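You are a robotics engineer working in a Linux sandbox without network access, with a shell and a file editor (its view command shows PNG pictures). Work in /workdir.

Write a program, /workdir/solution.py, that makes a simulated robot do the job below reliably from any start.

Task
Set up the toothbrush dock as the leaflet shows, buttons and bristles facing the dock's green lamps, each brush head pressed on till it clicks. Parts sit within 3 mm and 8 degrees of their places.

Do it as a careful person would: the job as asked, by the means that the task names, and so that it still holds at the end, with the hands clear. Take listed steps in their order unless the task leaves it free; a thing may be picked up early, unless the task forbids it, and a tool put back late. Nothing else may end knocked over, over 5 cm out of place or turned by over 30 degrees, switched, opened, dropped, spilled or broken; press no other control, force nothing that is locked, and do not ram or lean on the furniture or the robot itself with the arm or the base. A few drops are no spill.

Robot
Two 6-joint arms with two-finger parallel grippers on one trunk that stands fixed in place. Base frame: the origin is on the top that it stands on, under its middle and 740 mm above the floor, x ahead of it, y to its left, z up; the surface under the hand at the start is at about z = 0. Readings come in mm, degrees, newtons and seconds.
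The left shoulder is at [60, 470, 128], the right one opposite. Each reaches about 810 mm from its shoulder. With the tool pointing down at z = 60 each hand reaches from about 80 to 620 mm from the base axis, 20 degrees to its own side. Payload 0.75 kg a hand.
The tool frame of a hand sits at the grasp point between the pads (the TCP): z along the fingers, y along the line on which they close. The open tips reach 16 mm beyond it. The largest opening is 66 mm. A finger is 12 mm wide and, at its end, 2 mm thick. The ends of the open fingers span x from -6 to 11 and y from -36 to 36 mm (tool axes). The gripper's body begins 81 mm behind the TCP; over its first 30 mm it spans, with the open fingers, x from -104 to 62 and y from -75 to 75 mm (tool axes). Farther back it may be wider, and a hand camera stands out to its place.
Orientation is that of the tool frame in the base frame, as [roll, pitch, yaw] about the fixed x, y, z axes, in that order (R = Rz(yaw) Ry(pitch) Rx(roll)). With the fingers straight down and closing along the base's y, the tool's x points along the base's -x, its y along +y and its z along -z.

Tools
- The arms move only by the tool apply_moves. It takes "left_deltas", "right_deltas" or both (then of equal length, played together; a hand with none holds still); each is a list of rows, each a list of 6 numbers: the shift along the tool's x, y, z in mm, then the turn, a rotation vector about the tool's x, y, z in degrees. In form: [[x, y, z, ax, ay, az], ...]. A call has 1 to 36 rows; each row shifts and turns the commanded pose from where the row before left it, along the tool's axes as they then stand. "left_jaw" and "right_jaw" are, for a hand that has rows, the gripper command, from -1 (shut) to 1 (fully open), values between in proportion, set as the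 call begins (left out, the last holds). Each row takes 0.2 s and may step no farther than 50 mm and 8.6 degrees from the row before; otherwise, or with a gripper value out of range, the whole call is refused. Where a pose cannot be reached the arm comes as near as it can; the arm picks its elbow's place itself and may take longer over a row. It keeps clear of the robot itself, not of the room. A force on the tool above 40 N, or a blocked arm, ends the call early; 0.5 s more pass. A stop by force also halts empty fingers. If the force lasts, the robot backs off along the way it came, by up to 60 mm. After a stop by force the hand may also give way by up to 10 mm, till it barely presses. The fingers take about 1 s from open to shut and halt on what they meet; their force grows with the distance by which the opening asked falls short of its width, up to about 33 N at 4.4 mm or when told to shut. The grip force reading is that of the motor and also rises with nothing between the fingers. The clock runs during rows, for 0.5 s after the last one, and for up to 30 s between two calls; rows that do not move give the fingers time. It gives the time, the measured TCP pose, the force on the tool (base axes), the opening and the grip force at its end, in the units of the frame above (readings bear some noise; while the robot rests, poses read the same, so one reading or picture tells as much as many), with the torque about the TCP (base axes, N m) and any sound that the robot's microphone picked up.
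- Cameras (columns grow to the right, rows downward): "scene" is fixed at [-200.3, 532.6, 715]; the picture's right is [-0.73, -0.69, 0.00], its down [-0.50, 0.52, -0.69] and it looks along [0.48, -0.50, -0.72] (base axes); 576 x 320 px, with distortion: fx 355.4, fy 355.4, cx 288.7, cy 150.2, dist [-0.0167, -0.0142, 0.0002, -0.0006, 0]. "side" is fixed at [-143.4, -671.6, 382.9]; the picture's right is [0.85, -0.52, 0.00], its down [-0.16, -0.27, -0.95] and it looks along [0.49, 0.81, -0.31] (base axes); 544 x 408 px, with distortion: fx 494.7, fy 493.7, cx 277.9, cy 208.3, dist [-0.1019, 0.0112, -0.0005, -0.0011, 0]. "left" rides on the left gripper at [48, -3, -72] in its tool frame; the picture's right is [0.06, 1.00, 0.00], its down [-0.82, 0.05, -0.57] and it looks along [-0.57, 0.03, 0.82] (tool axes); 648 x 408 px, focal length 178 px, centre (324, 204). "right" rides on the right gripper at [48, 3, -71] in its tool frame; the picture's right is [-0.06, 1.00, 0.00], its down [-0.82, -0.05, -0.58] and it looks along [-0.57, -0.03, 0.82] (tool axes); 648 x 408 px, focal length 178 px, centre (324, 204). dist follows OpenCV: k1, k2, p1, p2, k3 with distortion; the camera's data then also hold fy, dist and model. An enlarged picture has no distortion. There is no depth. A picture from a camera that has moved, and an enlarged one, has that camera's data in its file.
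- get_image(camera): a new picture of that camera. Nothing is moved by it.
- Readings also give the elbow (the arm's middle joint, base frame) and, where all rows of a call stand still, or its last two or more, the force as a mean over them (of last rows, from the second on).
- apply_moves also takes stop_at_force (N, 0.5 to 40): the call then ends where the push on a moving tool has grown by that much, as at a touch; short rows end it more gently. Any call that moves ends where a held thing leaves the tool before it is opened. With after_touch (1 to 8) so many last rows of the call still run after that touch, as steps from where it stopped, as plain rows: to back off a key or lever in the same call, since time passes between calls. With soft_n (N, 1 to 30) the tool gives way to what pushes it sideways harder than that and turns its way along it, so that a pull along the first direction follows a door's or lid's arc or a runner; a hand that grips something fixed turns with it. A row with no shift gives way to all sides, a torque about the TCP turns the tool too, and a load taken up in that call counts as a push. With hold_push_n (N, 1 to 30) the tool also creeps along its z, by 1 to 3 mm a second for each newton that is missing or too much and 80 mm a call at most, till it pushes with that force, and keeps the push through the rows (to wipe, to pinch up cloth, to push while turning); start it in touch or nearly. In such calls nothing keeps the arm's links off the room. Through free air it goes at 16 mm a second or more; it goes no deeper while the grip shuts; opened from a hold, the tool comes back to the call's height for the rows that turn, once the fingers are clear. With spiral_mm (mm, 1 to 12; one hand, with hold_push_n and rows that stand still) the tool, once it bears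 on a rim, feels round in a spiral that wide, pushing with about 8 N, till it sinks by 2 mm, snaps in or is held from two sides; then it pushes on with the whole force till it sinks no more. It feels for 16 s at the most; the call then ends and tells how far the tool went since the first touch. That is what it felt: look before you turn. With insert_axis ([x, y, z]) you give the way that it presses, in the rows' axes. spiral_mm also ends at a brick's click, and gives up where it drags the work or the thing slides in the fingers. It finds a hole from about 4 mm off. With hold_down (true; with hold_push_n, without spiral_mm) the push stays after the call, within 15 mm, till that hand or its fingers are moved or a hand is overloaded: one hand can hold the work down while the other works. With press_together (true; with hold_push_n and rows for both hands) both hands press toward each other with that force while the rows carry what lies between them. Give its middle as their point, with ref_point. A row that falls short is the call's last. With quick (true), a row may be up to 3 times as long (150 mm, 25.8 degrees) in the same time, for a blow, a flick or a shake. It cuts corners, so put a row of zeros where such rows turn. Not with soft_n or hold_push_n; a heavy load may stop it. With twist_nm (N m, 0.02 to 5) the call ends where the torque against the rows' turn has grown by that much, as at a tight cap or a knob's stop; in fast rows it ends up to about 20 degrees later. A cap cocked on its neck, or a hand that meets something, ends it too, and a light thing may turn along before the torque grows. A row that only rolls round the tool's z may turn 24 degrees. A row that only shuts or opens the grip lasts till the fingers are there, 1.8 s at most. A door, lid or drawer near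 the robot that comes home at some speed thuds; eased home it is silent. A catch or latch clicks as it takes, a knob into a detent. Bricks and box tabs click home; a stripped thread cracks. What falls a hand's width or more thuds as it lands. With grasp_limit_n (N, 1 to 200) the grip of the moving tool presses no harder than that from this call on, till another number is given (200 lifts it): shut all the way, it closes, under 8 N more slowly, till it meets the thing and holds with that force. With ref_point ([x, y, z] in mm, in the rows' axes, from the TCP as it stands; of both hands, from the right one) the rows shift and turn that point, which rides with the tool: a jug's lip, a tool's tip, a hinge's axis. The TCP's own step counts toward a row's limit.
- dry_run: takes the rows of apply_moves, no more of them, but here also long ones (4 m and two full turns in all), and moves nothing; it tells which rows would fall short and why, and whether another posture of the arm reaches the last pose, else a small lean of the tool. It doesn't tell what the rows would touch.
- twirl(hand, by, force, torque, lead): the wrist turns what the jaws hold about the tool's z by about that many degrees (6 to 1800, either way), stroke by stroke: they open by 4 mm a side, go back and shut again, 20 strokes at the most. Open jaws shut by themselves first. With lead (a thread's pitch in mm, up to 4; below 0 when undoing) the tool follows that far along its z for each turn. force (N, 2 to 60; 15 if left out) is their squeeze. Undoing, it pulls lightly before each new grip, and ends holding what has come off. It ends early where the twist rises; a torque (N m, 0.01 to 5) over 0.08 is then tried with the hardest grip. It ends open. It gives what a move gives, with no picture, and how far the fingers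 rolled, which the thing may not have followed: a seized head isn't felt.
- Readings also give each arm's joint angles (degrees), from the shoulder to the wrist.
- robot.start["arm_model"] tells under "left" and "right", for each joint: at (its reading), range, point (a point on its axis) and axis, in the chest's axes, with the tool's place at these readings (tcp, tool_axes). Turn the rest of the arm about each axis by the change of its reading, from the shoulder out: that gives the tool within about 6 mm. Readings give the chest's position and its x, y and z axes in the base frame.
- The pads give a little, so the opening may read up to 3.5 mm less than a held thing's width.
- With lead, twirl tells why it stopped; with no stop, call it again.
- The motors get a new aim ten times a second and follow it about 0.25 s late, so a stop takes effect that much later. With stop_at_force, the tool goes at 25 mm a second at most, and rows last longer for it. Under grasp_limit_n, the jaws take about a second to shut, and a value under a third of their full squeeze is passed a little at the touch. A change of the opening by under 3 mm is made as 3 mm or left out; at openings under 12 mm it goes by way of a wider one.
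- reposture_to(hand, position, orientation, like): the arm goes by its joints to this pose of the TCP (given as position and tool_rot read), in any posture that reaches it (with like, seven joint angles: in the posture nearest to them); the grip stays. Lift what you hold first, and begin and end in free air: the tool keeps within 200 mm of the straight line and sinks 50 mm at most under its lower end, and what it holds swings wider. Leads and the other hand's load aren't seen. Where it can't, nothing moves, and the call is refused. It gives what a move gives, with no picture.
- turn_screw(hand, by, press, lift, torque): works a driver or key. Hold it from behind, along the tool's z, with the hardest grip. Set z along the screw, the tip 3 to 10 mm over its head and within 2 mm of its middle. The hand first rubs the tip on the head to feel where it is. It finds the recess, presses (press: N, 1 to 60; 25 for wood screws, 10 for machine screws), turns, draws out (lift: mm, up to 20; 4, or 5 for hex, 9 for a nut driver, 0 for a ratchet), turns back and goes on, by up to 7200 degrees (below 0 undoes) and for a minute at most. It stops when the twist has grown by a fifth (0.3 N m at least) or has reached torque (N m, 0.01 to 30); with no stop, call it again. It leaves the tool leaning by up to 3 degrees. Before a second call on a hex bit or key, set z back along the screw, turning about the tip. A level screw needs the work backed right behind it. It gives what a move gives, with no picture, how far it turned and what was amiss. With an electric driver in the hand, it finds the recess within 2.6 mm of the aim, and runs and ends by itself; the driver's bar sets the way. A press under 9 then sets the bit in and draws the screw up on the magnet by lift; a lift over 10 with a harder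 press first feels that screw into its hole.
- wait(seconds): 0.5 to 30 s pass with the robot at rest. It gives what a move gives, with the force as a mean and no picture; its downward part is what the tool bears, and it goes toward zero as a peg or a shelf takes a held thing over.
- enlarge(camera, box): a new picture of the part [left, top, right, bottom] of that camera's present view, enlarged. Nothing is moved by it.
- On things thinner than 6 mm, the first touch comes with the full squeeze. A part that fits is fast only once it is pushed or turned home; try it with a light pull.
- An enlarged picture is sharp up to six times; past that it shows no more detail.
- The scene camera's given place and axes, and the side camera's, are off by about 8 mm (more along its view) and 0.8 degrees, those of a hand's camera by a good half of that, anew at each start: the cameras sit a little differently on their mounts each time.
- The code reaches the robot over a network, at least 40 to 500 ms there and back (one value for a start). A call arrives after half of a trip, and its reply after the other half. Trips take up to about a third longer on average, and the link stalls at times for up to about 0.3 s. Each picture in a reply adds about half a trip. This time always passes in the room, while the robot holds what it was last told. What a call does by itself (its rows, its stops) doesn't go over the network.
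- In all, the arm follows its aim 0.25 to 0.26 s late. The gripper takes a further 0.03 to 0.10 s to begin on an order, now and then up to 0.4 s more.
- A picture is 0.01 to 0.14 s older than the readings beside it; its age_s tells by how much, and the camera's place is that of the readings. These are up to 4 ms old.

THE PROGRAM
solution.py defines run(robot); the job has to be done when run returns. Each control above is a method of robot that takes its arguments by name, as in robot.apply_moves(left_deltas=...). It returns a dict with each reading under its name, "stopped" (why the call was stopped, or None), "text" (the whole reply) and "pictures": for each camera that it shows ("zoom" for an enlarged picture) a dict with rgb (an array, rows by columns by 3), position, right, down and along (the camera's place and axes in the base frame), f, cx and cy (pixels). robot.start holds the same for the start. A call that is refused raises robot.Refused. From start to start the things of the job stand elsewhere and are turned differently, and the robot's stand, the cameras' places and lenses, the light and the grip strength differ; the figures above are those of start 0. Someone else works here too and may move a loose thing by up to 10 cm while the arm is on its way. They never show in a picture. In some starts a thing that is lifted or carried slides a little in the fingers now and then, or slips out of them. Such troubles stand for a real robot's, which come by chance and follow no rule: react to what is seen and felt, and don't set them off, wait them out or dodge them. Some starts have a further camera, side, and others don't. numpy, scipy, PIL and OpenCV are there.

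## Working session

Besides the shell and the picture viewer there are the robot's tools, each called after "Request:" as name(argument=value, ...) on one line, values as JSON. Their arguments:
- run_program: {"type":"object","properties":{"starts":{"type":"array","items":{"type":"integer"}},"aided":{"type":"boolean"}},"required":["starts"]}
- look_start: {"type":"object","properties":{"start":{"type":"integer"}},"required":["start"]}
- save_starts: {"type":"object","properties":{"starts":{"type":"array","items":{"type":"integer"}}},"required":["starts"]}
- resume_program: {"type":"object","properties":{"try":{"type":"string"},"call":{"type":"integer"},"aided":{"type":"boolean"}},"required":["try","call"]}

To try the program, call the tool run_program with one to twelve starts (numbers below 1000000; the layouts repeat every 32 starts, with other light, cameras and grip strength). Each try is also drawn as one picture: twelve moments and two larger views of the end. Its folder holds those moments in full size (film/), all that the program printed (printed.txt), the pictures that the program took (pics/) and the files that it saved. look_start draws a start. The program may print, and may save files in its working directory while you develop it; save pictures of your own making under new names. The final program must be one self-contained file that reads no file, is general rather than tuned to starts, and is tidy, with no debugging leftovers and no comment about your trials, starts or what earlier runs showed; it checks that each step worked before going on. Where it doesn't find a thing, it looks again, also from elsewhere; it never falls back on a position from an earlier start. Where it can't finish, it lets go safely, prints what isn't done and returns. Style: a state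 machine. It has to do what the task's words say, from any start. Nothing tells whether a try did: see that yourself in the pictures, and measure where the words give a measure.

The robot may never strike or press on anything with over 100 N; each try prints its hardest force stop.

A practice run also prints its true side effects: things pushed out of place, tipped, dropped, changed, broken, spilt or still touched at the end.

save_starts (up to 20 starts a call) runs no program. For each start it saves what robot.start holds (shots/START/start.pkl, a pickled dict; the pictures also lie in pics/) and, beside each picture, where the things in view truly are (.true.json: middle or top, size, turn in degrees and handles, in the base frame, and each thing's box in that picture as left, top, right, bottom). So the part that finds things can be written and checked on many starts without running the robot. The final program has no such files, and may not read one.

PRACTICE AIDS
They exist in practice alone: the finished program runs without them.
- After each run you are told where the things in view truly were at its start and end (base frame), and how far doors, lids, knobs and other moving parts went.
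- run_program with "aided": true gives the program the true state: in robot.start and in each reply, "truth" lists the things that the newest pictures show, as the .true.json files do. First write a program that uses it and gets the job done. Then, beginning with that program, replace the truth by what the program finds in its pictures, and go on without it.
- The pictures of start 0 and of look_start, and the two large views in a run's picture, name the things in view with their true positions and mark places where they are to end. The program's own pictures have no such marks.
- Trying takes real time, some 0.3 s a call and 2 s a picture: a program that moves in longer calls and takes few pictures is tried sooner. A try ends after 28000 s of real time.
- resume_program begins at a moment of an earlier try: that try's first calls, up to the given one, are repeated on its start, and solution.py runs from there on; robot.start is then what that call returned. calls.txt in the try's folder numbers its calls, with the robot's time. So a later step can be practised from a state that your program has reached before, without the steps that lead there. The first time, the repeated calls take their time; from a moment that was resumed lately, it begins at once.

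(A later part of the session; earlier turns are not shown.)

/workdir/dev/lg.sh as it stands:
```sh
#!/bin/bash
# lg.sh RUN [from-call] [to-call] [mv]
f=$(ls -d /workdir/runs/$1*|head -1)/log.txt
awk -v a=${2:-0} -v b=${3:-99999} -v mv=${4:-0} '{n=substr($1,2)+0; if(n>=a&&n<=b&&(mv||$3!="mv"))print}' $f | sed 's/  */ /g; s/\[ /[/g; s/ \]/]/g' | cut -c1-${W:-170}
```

```bash
cd /workdir/dev; cat m8_job.py
```

```text
from m7_eyes import *  # BUILD-DROP
from enum import Enum  # BUILD-TOP
# ---------------------------------------------------------------- the job, as a state machine

State = Enum("State", "RAISE_HANDS SURVEY CHOOSE PICK CARRY SET_DOWN ALIGN INSERT PRESS RELEASE CHECK RECOVER PUT_ASIDE VERIFY LET_GO PARK DONE")

# places to look at the table from, for the left hand: x, y, z, heading, tilt; a list for each attempt
LOOKOUTS = (((290, 230, 320, 180, 0), (225, 270, 305, 180, 26), (330, 240, 320, 180, -14)),
            ((200, 160, 290, 150, 16), (330, 400, 320, 90, -15), (330, 140, 310, -150, -15)),
            ((180, 330, 310, -120, 10), (260, 110, 300, 100, 0), (350, 330, 320, 180, -12)))
PARKING = (250, 470, 300, 180, 0)
ENTRY = {"tray": POST_TOP - DOCK_TOP, "handle": POST_TOP - DOCK_TOP - TRAY_FLOOR, "ring": COLLAR_TOP - SHOULDER_TOP, "head": SHAFT_TOP - COLLAR_TOP}
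AIM_WITHIN = {"tray": 0.6, "handle": 0.8, "ring": 0.9, "head": 0.6}
CARRY_RISE = 48.0
HANDLE_TOP = box_corners((36, 36, 70), (0, 0, 140))
MOST_FAILURES, MOST_MISHAPS = 8, 30


class Lost(Exception):
    """A thing isn't where it was last seen."""


class Step:
    """A part and its seat on the thing beneath it."""

    def __init__(self, part, base, offset, needs):
        self.part, self.base, self.offset, self.needs = part, base, pose(offset), needs
        self.focus = HANDLE_TOP if base.kind == "handle" else None
        self.done, self.clicked, self.failures, self.barred = False, False, 0, []

    @property
    def seat(self):
        return self.base.T @ self.offset

    @property
    def ready(self):
        return self.base.T is not None and all(need.done for need in self.needs)

    @property
    def on_base(self):
        off = (inv(self.seat) @ self.part.T)[:3, 3] if self.base.T is not None else np.full(3, np.inf)
        return np.linalg.norm(off[:2]) < 7 and -7 < off[2] < ENTRY[self.part.kind] + 4

    def judge(self):
        """Decides from the poses of part and base, as one camera has just seen them, whether the step is done."""
        off = inv(self.seat) @ self.part.T
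        turn = np.abs(wrap(yaw_of(off) - np.array([yaw_of(T) for T in likenesses_of(self.part)]))).min()
        self.part.rests_on = self.base if self.on_base else None
        self.done = (np.linalg.norm(off[:2, 3]) < 2.8 and abs(off[2, 3]) < 2.5 and lean_of(off) < 5
                     and (turn < 5.5 or self.part.kind == "ring") and (self.clicked or self.part.kind != "head"))
        trace("judge", self.part.name, six(off), self.done)  # DEV


class Job:
    def __init__(self, robot):
        self.robot = robot
        self.arms = [Arm(robot, side) for side in ("left", "right")]
        self.dock, self.leaflet, tray = make_dock(), make_leaflet(), make_tray()
        block, board = make_holders()
        layers = [[Step(tray, self.dock, (0, POST_Y, DOCK_TOP), [])], [], [], []]
        for number, k in enumerate((1, 0, 2)):
            handle, ring, head = make_handle(BRUSHES[k][0]), make_ring(BRUSHES[k][1]), make_head(number + 1)
            handle.holder, head.holder = block, board
            layers[1].append(Step(handle, self.dock, ((k - 1) * POST_PITCH, POST_Y, DOCK_TOP + TRAY_FLOOR), layers[0]))
            layers[2].append(Step(ring, handle, (0, 0, SHOULDER_TOP), layers[1][-1:]))
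            layers[3].append(Step(head, handle, (0, 0, COLLAR_TOP), layers[2][-1:]))
        self.steps = sum(layers, [])
        self.things = [make_pole(), self.dock, self.leaflet, board, block] + [step.part for step in self.steps]
        self.eyes = Eyes(robot, self.arms, self.things)
        self.step, self.plan, self.goal_turn = None, None, EYE
        self.searching, self.parked = True, set()
        self.mishaps = self.reviews = 0

    def run(self, state=State.RAISE_HANDS):
        while state is not State.DONE:
            trace_state(self, state)  # DEV
            try:
                state = getattr(self, state.name.lower())()
            except Lost as lost:
                trace("LOST", lost.args[0].name)  # DEV
                self.forget(lost.args[0])
                state = self.after_mishap(state)
            except Exception as trouble:
                trace_trouble(trouble)  # DEV
                state = self.after_mishap(state)
        left = [step.part.name for step in self.steps if not step.done]
        print("Not in place: " + ", ".join(left) if left else "The dock is set up.")

    def after_mishap(self, state):
        self.mishaps += 1
        if self.step:
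            self.step.failures += 1
        if state in (State.LET_GO, State.PARK):
            return State.PARK if state is State.LET_GO else State.DONE
        return State.RECOVER if self.mishaps < MOST_MISHAPS else State.LET_GO

    # ------------------------------------------------------------ moving about

    def other(self, arm):
        return self.arms[1 - self.arms.index(arm)]

    def placed(self, but=None):
        """The things with their poses; one that is lost still counts as being where it was."""
        poses = [(thing, thing.was if thing.T is None else thing.T) for thing in self.things if thing is not but]
        return [(thing, T) for thing, T in poses if T is not None]

    def space(self, arm):
        """The arm's room; while things are being sought, it keeps above all that they might fill."""
        placed, floor = self.placed(but=arm.load), 0.0
        if self.searching and not arm.load:
            floor = max([thing.top + 25 for thing in self.things if thing.T is None and thing is not self.leaflet], default=0.0)
            if self.leaflet.T is None:
                placed += [(self.leaflet, upright(520, y, 0, -90)) for y in (-200, 200)]
        return Space(arm, self.other(arm), placed, floor)

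    def lookout(self, arm, place):
        x, y, z, heading, tilt = place
        side = np.sign(SHOULDER[arm.side][1])
        return arm.joints_for(pose((x, side * y, z), tool_down(side * heading, tilt)))

    def go(self, arm, q, opening=None):
        """Travels to these joint angles, with the other arm parked."""
        if joint_room(q) < -0.4:
            raise Interrupted("the place is out of reach")
        self.make_room(arm)
        self.travel(arm, q, opening)

    def make_room(self, arm):
        other = self.other(arm)
        if other not in self.parked:
            self.travel(other, self.lookout(other, PARKING))
            self.parked.add(other)

    def travel(self, arm, q, opening=None):
        route = self.space(arm).route(arm.goal, q, max(arm.opening, opening or 0), load_balls(arm))
        if route is None:
            raise Interrupted("there is no free way")
        self.parked.discard(arm)
        arm.travel(route, 24.0 if arm.load else 36.0, opening=opening)

    @staticmethod
    def rise(arm, height, pace=15.0):
        """Goes straight up, as far as the arm reaches."""
        path = arm.joints_for(shifted(arm.tool_at(arm.goal), np.outer(np.linspace(0, height, 2 + int(abs(height) / pace))[1:], UP)))
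        path = path[np.cumprod(joint_room(path) > min(joint_room(arm.goal), 0) - 0.3) > 0]
        if height > 1 and len(path):
            arm.travel(path, 1.1 * pace)

    # ------------------------------------------------------------ finding things

    def cargo(self, thing):
        """All that stands on a thing."""
        return [piece for other in self.things if other.rests_on is thing for piece in [other] + self.cargo(other)]

    def forget(self, thing):
        """Marks a thing as not found, with all that it stood on or under, since they may have moved together."""
        while thing.rests_on:
            thing = thing.rests_on
        lost = [piece for piece in [thing] + self.cargo(thing) if piece.T is not None]
        for piece in lost:
            piece.was = piece.T
        for piece in lost:
            piece.T = piece.mark = piece.last_view = None
        for step in self.steps:
            step.done = step.done and step.part not in lost

    def look_around(self, attempt):
        views = []
        for arm in self.arms:
            for place in LOOKOUTS[attempt] if not arm.load else ():
                q = self.lookout(arm, place)
                if joint_room(q) > 0 and self.space(arm).gaps(q[None], FULL_OPENING).min() > 8:
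                    self.go(arm, q, FULL_OPENING)
                    views.append(self.eyes.picture(arm))
        return views

    def evidence(self, thing, views):
        for pic in views:
            pic.camera = pic.arm.camera_at(pic.q)
        cargo = self.cargo(thing) + [other for other in self.things if other.holder is thing and other.T is None]
        return Evidence(views, thing, [other for other in self.eyes.known(but=thing) if other is not thing.holder], cargo)

    def visit(self, arm, thing, T, facing=None, fresh=False):
        """Takes the arm's camera to where it sees a thing well."""
        self.make_room(arm)
        for q in self.eyes.viewpoints(self.space(arm), thing, T, facing, fresh)[:4]:
            if self.space(arm).route(arm.goal, q, arm.opening, load_balls(arm)) is not None:
                self.travel(arm, q)
                return True
        return False

    def arms_near(self, T):
        """The arms with empty hands, the nearer first."""
        return sorted((arm for arm in self.arms if not arm.load), key=lambda arm: np.linalg.norm(T[:3, 3] - SHOULDER[arm.side]))

    def inspect(self, thing, T, arms):
        """Looks closely at where a thing is guessed to be; if its outline fits, it is found, and the arm is returned."""
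        standing, misses = lean_of(T) < 40, 0
        cov = loose_spread(T, 9, 4) if thing.kind == "leaflet" else loose_spread(T, 4, 4, *((0.5, 0.4) if standing else (2, 3)))
        front = -T[:3, 1] if thing.rests_on else unit(-T[:3, 3] * (1, 1, 0))
        for attempt in range(5):
            arm = arms[attempt // 3 % len(arms)]
            facing = spin(2, 120.0 * attempt) @ front if thing.kind == "handle" and standing else None
            fit, pic, faced = self.eyes.identify(arm, thing, T, cov) if self.visit(arm, thing, T, facing, attempt > 0) else (None, None, False)
            if fit and (faced or not standing):
                thing.T, thing.last_view = fit.T, (arm, pic.q)
                if thing.kind in ("dock", "holder"):
                    thing.mark = self.eyes.calibration.add(arm, pic.q, fit)
                    self.update_marks()
                return arm
            misses += fit is None
            if misses == 2:
                break
        return None

    def update_marks(self):
        for thing in self.things:
            if thing.mark is not None:
                thing.T = self.eyes.calibration.marks[thing.mark]

    def calibrate(self, arm):
        """Views the dock from new postures till the arm's errors are known; False if the dock is no longer there."""
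        misses = 0
        while misses < 3 and sum(seen[0] is arm for seen in self.eyes.calibration.sightings) < 4:
            fit = None
            if self.visit(arm, self.dock, self.dock.T, fresh=True):
                fit, pic, faced = self.eyes.identify(arm, self.dock, self.dock.T, loose_spread(self.dock.T, 0.5, 0.2), self.dock.mark)
            if fit and faced and abs(wrap(yaw_of(fit.T) - yaw_of(self.dock.T))) < 25:
                self.eyes.calibration.add(arm, pic.q, fit, self.dock.mark)
                self.update_marks()
            else:
                misses += 1
        return misses < 3

    def find_dock_first(self, views):
        """Finds the dock before the arms are calibrated, when each picture has to stand by itself."""
        found = [(score, T, pic.arm) for pic in views for score, T in guesses(self.evidence(self.dock, [pic]))]
        for score, T, arm in sorted(found, key=lambda guess: -guess[0])[:5]:
            if self.inspect(self.dock, T, [arm]):
                if not (self.calibrate(arm) and self.calibrate(self.other(arm))):
                    self.forget(self.dock)
                return

    def is_free(self, thing, T):
        """Whether a thing can be here without cutting into another."""
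        others = [(other, other.T) for other in self.eyes.known(but=thing) if other is not thing.holder and other.holder is not thing]
        return Space(self.arms[0], None, others).room_for(carry(T, thing.inner)[None], 0.0)[0] > 1

    def candidates(self, thing, views):
        """Poses at which to look for a thing: as it stood on what carried it, then wherever its colour shows."""
        support = thing.rests_on
        if support and support.T is not None:
            yield support.T @ inv(support.was) @ thing.was
        thing.rests_on = None
        for score, T in guesses(self.evidence(thing, views)):
            trace("guess", thing.name, score, six(T))  # DEV
            if self.is_free(thing, T):
                yield T
        thing.rests_on = support

    def find(self, thing, views):
        for T in self.candidates(thing, views):
            arm = self.inspect(thing, T, self.arms_near(T))
            if arm:
                holder = thing.holder
                in_holder = holder and holder.T is not None and np.linalg.norm((holder.T @ np.array(holder.slots) - thing.T)[:, :3, 3], axis=1).min() < 7
                thing.rests_on = holder if in_holder else None
                for step in self.steps:
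                    if step.part is thing and step.on_base:
                        self.eyes.measure(arm, step.base, loose_spread(step.base.T, 1, 1), step.focus)
                        step.judge()
                return

    def remeasure(self, arm, thing, cov, focus=None):
        """Checks that a thing is where it was, and takes its place as this camera now sees it."""
        if not (self.eyes.measure(arm, thing, cov, focus) or self.eyes.measure(arm, thing, cov + loose_spread(thing.T, 6, 6))):
            raise Lost(thing)

    def see_load(self, arm, sure):
        """Measures how the part sits in the fingers, where it may have slid."""
        part = arm.load
        pad = pose(carry(inv(arm.in_hand), PAD), inv(arm.in_hand)[:3, :3])
        pic = self.eyes.picture(arm, carry(part.T, part.shape.corners), 12.0)
        for scale in (0.4, 2.5) if sure else (1.0, 2.5):
            cov = scale ** 2 * moved_spread(pad, spread_of(1.5, 0.6, 1.5, 1.0, 2.0, 2.0))
            fit = self.eyes.fit([pic], part, part.T, cov)
            if fit:
                part.T, arm.in_hand = fit.T, inv(arm.tool_at(pic.q)) @ fit.T
                return
        raise Interrupted("the part doesn't show in the fingers")

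    # ------------------------------------------------------------ states

    def raise_hands(self):
        for arm in self.arms:
            self.rise(arm, 310 - arm.tool[2, 3], 25.0)
        for arm in self.arms:
            arm.travel([self.lookout(arm, PARKING)], 36.0)
            self.parked.add(arm)
        for arm in self.arms:
            for place in LOOKOUTS[0]:
                self.go(arm, self.lookout(arm, place), FULL_OPENING)
                self.eyes.picture(arm)
                pics = []
                for opening in (FULL_OPENING, 24.0):
                    arm.set_opening(opening)
                    pics.append(self.eyes.picture(arm, carry(arm.tool, box_corners((14, opening + 24, 26), (3, 0, 4))), 12.0))
                if self.eyes.find_fingers(arm, pics):
                    break
        return State.SURVEY

    def survey(self):
        self.searching = True
        for attempt in range(len(LOOKOUTS)):
            views = self.look_around(attempt)
            if len(self.eyes.calibration.sightings) < 8:
                self.find_dock_first(views)
                if self.dock.T is None:
                    continue
            for thing in self.things:
                if thing.T is None:
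                    self.find(thing, views)
            if len(self.eyes.known()) == len(self.things):
                break
        self.searching = False
        trace_survey(self)  # DEV
        return self.going_on()

    def going_on(self):
        """The state from which to go on after an interruption."""
        if not any(arm.load for arm in self.arms):
            return State.CHOOSE
        if self.step.failures >= MOST_FAILURES + 3:
            return State.LET_GO
        return State.CARRY if self.step.ready and self.step.failures % 3 and self.step.failures < MOST_FAILURES else State.PUT_ASIDE

    def planner(self):
        part = self.step.part
        return Planner(self.arms, self.placed(but=part), part, self.step.seat if self.step.ready else None)

    def choose(self):
        """Takes the next step that is open and can be done, and plans the part's next move."""
        for self.step in self.steps:
            step = self.step
            if not step.done and step.failures < MOST_FAILURES and step.part.T is not None and step.ready:
                self.plan = self.planner().best(step.barred)
                if self.plan:
                    trace_plan(self)  # DEV
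                    return State.PICK
                step.failures = MOST_FAILURES
        self.step = self.plan = None
        return State.VERIFY

    def pick(self):
        part, plan, arm = self.step.part, self.plan, self.plan.arm
        self.step.barred.append((arm, plan.tool))
        self.go(arm, arm.joints_for(shifted(part.T @ plan.tool, RISE_OVER[part.kind] * UP)), plan.opening)
        self.remeasure(arm, part, loose_spread(part.T, 2.5, 3, 0.5, 0.6))
        if not np.isfinite(hand_cost(Space(arm, None, self.placed()), (part.T @ plan.tool)[None], np.array([plan.opening]), 20.0)[0]):
            raise Interrupted("the grasp no longer fits")
        arm.slide(shifted(part.T @ plan.tool, 10 * UP))
        arm.learn_offset(0.5)
        for _ in range(3):
            arm.settle(part.T @ plan.tool, 0.9)
            self.remeasure(arm, part, loose_spread(part.T, 1.0, 1.5, 0.5, 0.4))
            off = six(inv(part.T @ plan.tool) @ arm.tool)
            trace("grasp off", off)  # DEV
            if np.abs(off[:3] / (1.5, 1.0, 2.0)).max() < 1:
                break
        arm.set_opening(0.0)
        trace("grip", arm.opening, plan.width)  # DEV
        if not max(plan.width - 5, 0.3) < arm.opening < plan.width + 2.5:
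            raise Interrupted("the fingers did not close on the part")
        in_hand = inv(arm.tool) @ part.T
        in_hand[1, 3] -= carry(in_hand, carry(plan.tool, PAD))[1]
        arm.load, arm.in_hand, arm.held_width = part, in_hand, arm.opening
        part.rests_on = part.mark = None
        if part.kind == "head" and self.step.on_base:
            self.goal_turn, plan.spot = EYE, None
            return State.PRESS
        self.rise(arm, CARRY_RISE, 10.0)
        self.see_load(arm, sure=False)
        self.step.barred.pop()
        return State.CARRY

    def goal(self):
        """Where the part in the hand is to go."""
        return (self.step.seat if self.plan.spot is None else self.plan.spot) @ self.goal_turn

    def aim(self, height):
        """The tool's pose with the part so high over its goal."""
        return self.goal() @ pose(height * UP) @ inv(self.plan.arm.in_hand)

    def height(self):
        """How high the part is over its goal."""
        return (inv(self.goal()) @ self.step.part.T)[2, 3]

    def carry(self):
        arm, part = self.plan.arm, self.step.part
        self.goal_turn, turns = EYE, likenesses_of(part)
        tools = self.goal() @ turns @ inv(arm.in_hand)
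        space = Space(arm, None, self.placed(but=part) + [(part, self.goal())])
        cost = hand_cost(space, tools, np.full(len(tools), self.plan.opening), CARRY_RISE)
        cost += np.nan_to_num(np.linalg.norm((arm.joints_for(tools) - arm.goal) * JOINT_COST, axis=1)) / 150
        if not np.isfinite(cost).any():
            raise Interrupted("the part can't be placed as it is held")
        self.goal_turn = turns[cost.argmin()]
        self.go(arm, arm.joints_for(self.aim(CARRY_RISE)))
        return State.ALIGN if self.plan.spot is None else State.SET_DOWN

    def put_aside(self):
        """Finds a spot on the table for a part that can't go to its seat as it is held."""
        self.step.barred.append((self.plan.arm, self.plan.tool))
        self.plan.spot = self.planner().spot_for(self.plan.arm, self.plan.opening)
        return State.LET_GO if self.plan.spot is None else State.CARRY

    def set_down(self):
        arm = self.plan.arm
        self.see_load(arm, sure=False)
        arm.slide(self.aim(16.0))
        arm.learn_offset(0.5)
        arm.settle(self.aim(6.0), 1.0)
        for depth in (-3.0, -6.0, -9.0):
            arm.slide(self.aim(depth), 5.0)
            trace("set down", depth, self.height(), arm.force)  # DEV
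            if self.height() > depth + 2.0:
                return State.RELEASE
        raise Interrupted("the part did not meet the table")

    def see_base(self, arm):
        self.remeasure(arm, self.step.base, loose_spread(self.step.base.T, 1.0, 0.7, 0.5, 0.4), self.step.focus)

    def peek(self, arm):
        """Moves aside as far as it takes for the camera to see the base past the part in the hand."""
        asides = np.vstack([[0, 0, 0], around(25, [-5], 8), around(50, [-10], 8)]) @ self.goal()[:3, :3].T
        postures = arm.joints_for(shifted(self.aim(CARRY_RISE), asides))
        free = joint_room(postures) > 0.5
        free[free] = self.space(arm).gaps(postures[free], arm.opening, load_balls(arm)).min(1) > 10
        shown = [self.eyes.shows(arm, q, self.step.base, self.step.focus) if ok else 0 for q, ok in zip(postures, free)]
        best = np.argmax(np.minimum(shown, 120) - 0.7 * np.linalg.norm(asides, axis=1))
        trace("peek", shown, best)  # DEV
        if best:
            arm.travel([postures[best]], 15.0)

    def align(self):
        arm, step = self.plan.arm, self.step
        height, within = ENTRY[step.part.kind] + 4.0, AIM_WITHIN[step.part.kind]
        self.peek(arm)
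        self.see_load(arm, sure=False)
        self.see_base(arm)
        arm.slide(self.aim(height + 10))
        arm.learn_offset(0.5)
        for attempt in range(4):
            arm.settle(self.aim(height), within, arm.in_hand[:3, 3])
            self.see_load(arm, sure=True)
            if self.eyes.shows(arm, arm.q, step.base, step.focus) > 90:
                self.see_base(arm)
            off = six(inv(self.goal() @ pose(height * UP)) @ step.part.T)
            trace("align", attempt, off)  # DEV
            if np.linalg.norm(off[:2]) < within + 0.15 * attempt and abs(off[2]) < 3 and np.abs(off[3:]).max() < 1 + 0.3 * attempt:
                break
        return State.INSERT

    def insert(self):
        arm, part = self.plan.arm, self.step.part
        for height in (ENTRY[part.kind] - 6.5, 5.0 if part.kind == "head" else -2.5):
            arm.slide(self.aim(height), 4.0)
            trace("insert", height, self.height(), arm.force, arm.goal - arm.q)  # DEV
            if self.height() > max(height + 3.8, 2.5):
                raise Interrupted("the part does not go on")
        return State.PRESS if part.kind == "head" else State.RELEASE

    def press(self):
        arm = self.plan.arm
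        arm.heard = ""
        for force in (0.0, 4.0, 8.0, 12.0, 16.0, 20.0, 24.0, 28.0):
            push = arm.yielding(-force * self.goal()[:3, 2], self.goal()[:3, 3])
            arm.send(list(np.linspace(arm.command, arm.joints_for(self.aim(0.0)) + arm.lead + push, 4)[1:]))
            trace("press", force, six(inv(self.goal()) @ arm.load.T), arm.force, arm.command - arm.q, arm.q, arm.heard)  # DEV
            if "click" in arm.heard:
                self.step.clicked = True
                return State.RELEASE
        raise Interrupted("the head did not click")

    def release(self):
        arm, part = self.plan.arm, self.step.part
        arm.relax()
        part.last_view, arm.load = (arm, arm.q), None
        part.rests_on = self.step.base if self.plan.spot is None else None
        arm.set_opening(self.plan.opening)
        self.rise(arm, RISE_OVER[part.kind], 12.0)
        return State.CHECK

    def check(self):
        arm, step = self.plan.arm, self.step
        self.remeasure(arm, step.part, loose_spread(step.part.T, 1.0, 2.0, 1.0, 1.5))
        if self.plan.spot is None:
            step.judge()
            step.failures += not step.done
        return State.CHOOSE

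    def recover(self):
        """Gets the hands clear after a mishap, and goes on from what is left."""
        for arm in self.arms:
            if arm in self.parked:
                continue
            if arm.dropped:
                arm.load.T = arm.load.was = arm.load = None
            if not arm.load and self.plan and arm is self.plan.arm and arm.opening < self.plan.opening - 3:
                arm.set_opening(self.plan.opening)
            self.rise(arm, min(CARRY_RISE if arm.load else 90.0, 310 - arm.tool[2, 3]), 12.0)
        return State.SURVEY if len(self.eyes.known()) < len(self.things) else self.going_on()

    def verify(self):
        """Looks the finished dock over, and opens again any step that no longer holds."""
        self.reviews += 1
        done = [step for step in self.steps if step.done]
        if not done or self.reviews > 3:
            return State.PARK
        arm = self.arms_near(self.dock.T)[0]
        for step in done:
            if step.part.kind in ("tray", "handle"):
                self.visit(arm, step.part, step.part.T, -self.dock.T[:3, 1])
                for brush in [step] + [other for other in done if other.base is step.part]:
                    self.remeasure(arm, brush.part, loose_spread(brush.part.T, 1.5, 2.0, 1.0, 1.0))
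                    if brush is step:
                        self.eyes.measure(arm, self.dock, loose_spread(self.dock.T, 1.0, 0.7))
                    brush.judge()
        return State.PARK if all(step.done for step in done) else State.CHOOSE

    def let_go(self):
        """Lowers a part that can't be put anywhere else till it touches, and opens the fingers."""
        for arm in self.arms:
            if arm.load:
                part, arm.load = arm.load, None
                try:
                    arm.slide(shifted(arm.tool, -part.T[2, 3] * UP), 8.0, stop_at_force=8)
                except Interrupted:
                    arm.resync()
                arm.set_opening(self.plan.opening)
                self.rise(arm, 90.0)
        return State.PARK

    def park(self):
        for arm in self.arms:
            self.make_room(arm)
        return State.DONE


def run(robot):
    Job(robot).run()
```

```bash
cd /workdir/dev; W=170 ./lg.sh 018 0 140 | grep -v "resid\|errors\|settle" | head -120
```

```text
[0 t0] STATE RAISE_HANDS real 0 cpu 1
[10 t16] fingers left [2.68 1.72 -4.41 -0.12 0.06 0.26] 1.0
[10 t16] fingers left [2.73 1.69 -4.49 -0.15 0.11 0.31] 1.0
[17 t27] fingers right [-0.4 -0.11 7.46 -0.11 -0. 0.15] 1.0
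[17 t27] fingers right [-0.31 -0.1 7.26 -0.13 0.01 0.09] 1.0
[17 t27] STATE SURVEY real 9 cpu 1
[34 t54] fit 1 dock l share 1.00 n 218 miss 0.15 sur 0.6 f 358 moved [1.28 -2.47 0.62 -0.16 -0.28 179.07] true [295.0, 64.0, 21.0] -103 tilt=0 foot_top_z=[0.0, 42.0]
[36 t61] fit 2 dock l share 0.99 n 216 miss 0.25 sur 0.9 f 634 moved [7.35 7.5 3.21 -0.31 -0.8 -0.09] true [295.0, 64.0, 21.0] -103 tilt=0 foot_top_z=[0.0, 42.0]
[38 t64] fit 3 dock l share 1.00 n 218 miss 0.16 sur 0.9 f 858 moved [1.07 -0.14 1.48 -0.36 -0.14 -0.11] true [295.0, 64.0, 21.0] -103 tilt=0 foot_top_z=[0.0, 42.0]
[40 t70] fit 4 dock l share 1.00 n 218 miss 0.16 sur 0.3 f 726 moved [0.2 0.04 -0.08 0.08 0.09 -0.02] true [295.0, 64.0, 21.0] -103 tilt=0 foot_top_z=[0.0, 42.0]
[43 t81] fit 5 dock r share 1.00 n 218 miss 0.24 sur 1.6 f 397 moved [-12.83 -11.13 1.01 -0.92 1.84 -0.4] true [295.0, 64.0, 21.0] -103 tilt=0 foot_top_z=[0.0, 42.0]
[45 t89] fit 6 dock r share 1.00 n 218 miss 0.27 sur 0.5 f 495 moved [-3.95 0.48 2.6 -0.28 0.58 -0.04] true [295.0, 64.0, 21.0] -103 tilt=0 foot_top_z=[0.0, 42.0]
[47 t93] fit 7 dock r share 1.00 n 218 miss 0.12 sur 1.0 f 601 moved [2.75 2.48 -2. -0.3 0.38 -0.09] true [295.0, 64.0, 21.0] -103 tilt=0 foot_top_z=[0.0, 42.0]
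[49 t96] fit 8 dock r share 1.00 n 218 miss 0.23 sur 0.6 f 684 moved [0.9 0.39 -0.14 0.12 -0.08 0.04] true [295.0, 64.0, 21.0] -103 tilt=0 foot_top_z=[0.0, 42.0]
[49 t96] guess leaflet 1.31 [528.44 -38.3 0. 0. 0. -78.]
[51 t103] fit 9 leaflet r share 0.59 n 60 miss 0.27 sur 0.8 f 178 moved [5.79 -3.07 -0.62 -0.17 -0.05 1.94] true [530.0, -45.0, 133.0] -76 tilt=0 foot_top_z=[0.0, 265.0]
[51 t103] guess peg board 1.78 [280. -157. 0. 0. 0. 60.]
[53 t107] fit 10 peg board r share 0.88 n 99 miss 0.17 sur 1.0 f 731 moved [3.49 2.51 -2.62 0.05 -0.07 0.09] true [284.0, -152.0, 14.0] -120 tilt=0 foot_top_z=[0.0, 28.0]
[53 t107] guess handle block 0.78 [301. 319. 0. 0. 0. 84.]
[56 t117] fit 11 handle block l share 0.74 n 103 miss 0.13 sur 0.7 f 596 moved [-0.75 2.42 1.82 0.11 -0.08 0.66] true [299.0, 321.0, 12.0] -95 tilt=0 foot_top_z=[0.0, 24.
[56 t117] guess drip tray 0.98 [91. 242. 0. 0. 0. 144.]
[58 t122] fit 12 drip tray l share 0.99 n 312 miss 0.33 sur 0.8 f 726 moved [1.8 4.04 -0.69 -0.19 0.03 2.31] true [89.0, 240.0, 8.0] 147 tilt=0 foot_top_z=[0.0, 16.0]
[58 t122] guess black handle 0.7 [158. -444. 0. 0. 0. 0.]
[61 t129] fit 13 black handle r share 0.14 n 29 miss 0.67 sur 2.5 f 729 moved [-11.18 -3.53 1.6 0.11 1.46 -0.35] true [305.0, 386.0, 93.0] -117 tilt=0 foot_top_z=[5.0, 18
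[62 t134] TEXT right hand out of reach, approached as far as the arm can: row 15 (row 15: the arm would meet the robot's body; short by 10.0 mm and 1.0 degrees)
[62 t134] INTERRUPTED a pose was out of reach
[62 t134] STATE RECOVER real 56 cpu 13
[63 t135] STATE SURVEY real 56 cpu 13
[77 t155] guess black handle 0.72 [138. -388. 14. -0. -127.28 127.28]
[79 t159] fit 14 black handle r share 0.11 n 21 miss 0.65 sur 1.3 f 542 moved [-16.11 1.72 10.29 -18.32 -4.77 -178.73] true [305.0, 386.0, 93.0] -117 tilt=0 foot_top_z=[5
[81 t162] fit 15 black handle r share 0.11 n 21 miss 0.67 sur 1.3 f 619 moved [-10.98 -1.72 16.76 22.41 -1.28 178.34] true [305.0, 386.0, 93.0] -117 tilt=0 foot_top_z=[5.
[81 t162] guess black handle 0.68 [158. -444. 0. 0. 0. 0.]
[83 t166] fit 16 black handle r share 0.15 n 32 miss 0.71 sur 2.0 f 707 moved [-10.95 10.31 0.1 -0.31 1.39 -0.13] true [305.0, 386.0, 93.0] -117 tilt=0 foot_top_z=[5.0, 1
[84 t171] TEXT right hand out of reach, approached as far as the arm can: row 15 (row 15: the arm would meet the robot's body; short by 10.0 mm and 1.0 degrees)
[84 t171] INTERRUPTED a pose was out of reach
[84 t171] STATE RECOVER real 71 cpu 16
[85 t172] STATE SURVEY real 72 cpu 16
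[99 t192] guess black handle 0.71 [124.8 -550.85 14. -89.75 7.85 -7.85]
[101 t196] fit 17 black handle r share 0.12 n 31 miss 0.52 sur 2.6 f 662 moved [9.02 0.38 -3.57 1.78 -9.86 -0.05] true [305.0, 386.0, 93.0] -117 tilt=0 foot_top_z=[5.0, 1
[102 t199] TEXT right hand out of reach, approached as far as the arm can: row 9 (row 9: the arm would meet the robot's body; short by 8.0 mm and 1.0 degrees)
[102 t199] INTERRUPTED a pose was out of reach
[102 t199] STATE RECOVER real 84 cpu 18
[103 t200] STATE SURVEY real 84 cpu 18
[117 t220] guess black handle 0.7 [138. -388. 14. -0. -127.28 127.28]
[119 t224] fit 18 black handle r share 0.16 n 31 miss 0.60 sur 0.9 f 544 moved [-7.1 -0.8 8.79 0.27 -0.76 179.96] true [305.0, 386.0, 93.0] -117 tilt=0 foot_top_z=[5.0, 1
[121 t228] fit 19 black handle r share 0.10 n 20 miss 0.45 sur 2.6 f 621 moved [0.34 2.08 14.93 3.66 -0.38 179.52] true [305.0, 386.0, 93.0] -117 tilt=0 foot_top_z=[5.0, 
[121 t228] guess black handle 0.7 [158. -448. 0. 0. 0. 0.]
[123 t232] fit 20 black handle r share 0.17 n 36 miss 0.54 sur 2.6 f 712 moved [-11.22 3.13 -1.63 0.03 1.52 -0.31] true [305.0, 386.0, 93.0] -117 tilt=0 foot_top_z=[5.0, 
[124 t237] TEXT right hand out of reach, approached as far as the arm can: row 15 (row 15: the arm would meet the robot's body; short by 10.0 mm and 1.0 degrees)
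[124 t237] INTERRUPTED a pose was out of reach
[124 t237] STATE RECOVER real 100 cpu 22
[125 t238] STATE SURVEY real 101 cpu 22
[139 t258] guess black handle 0.71 [124.8 -550.85 14. -89.75 7.85 -7.85]
```

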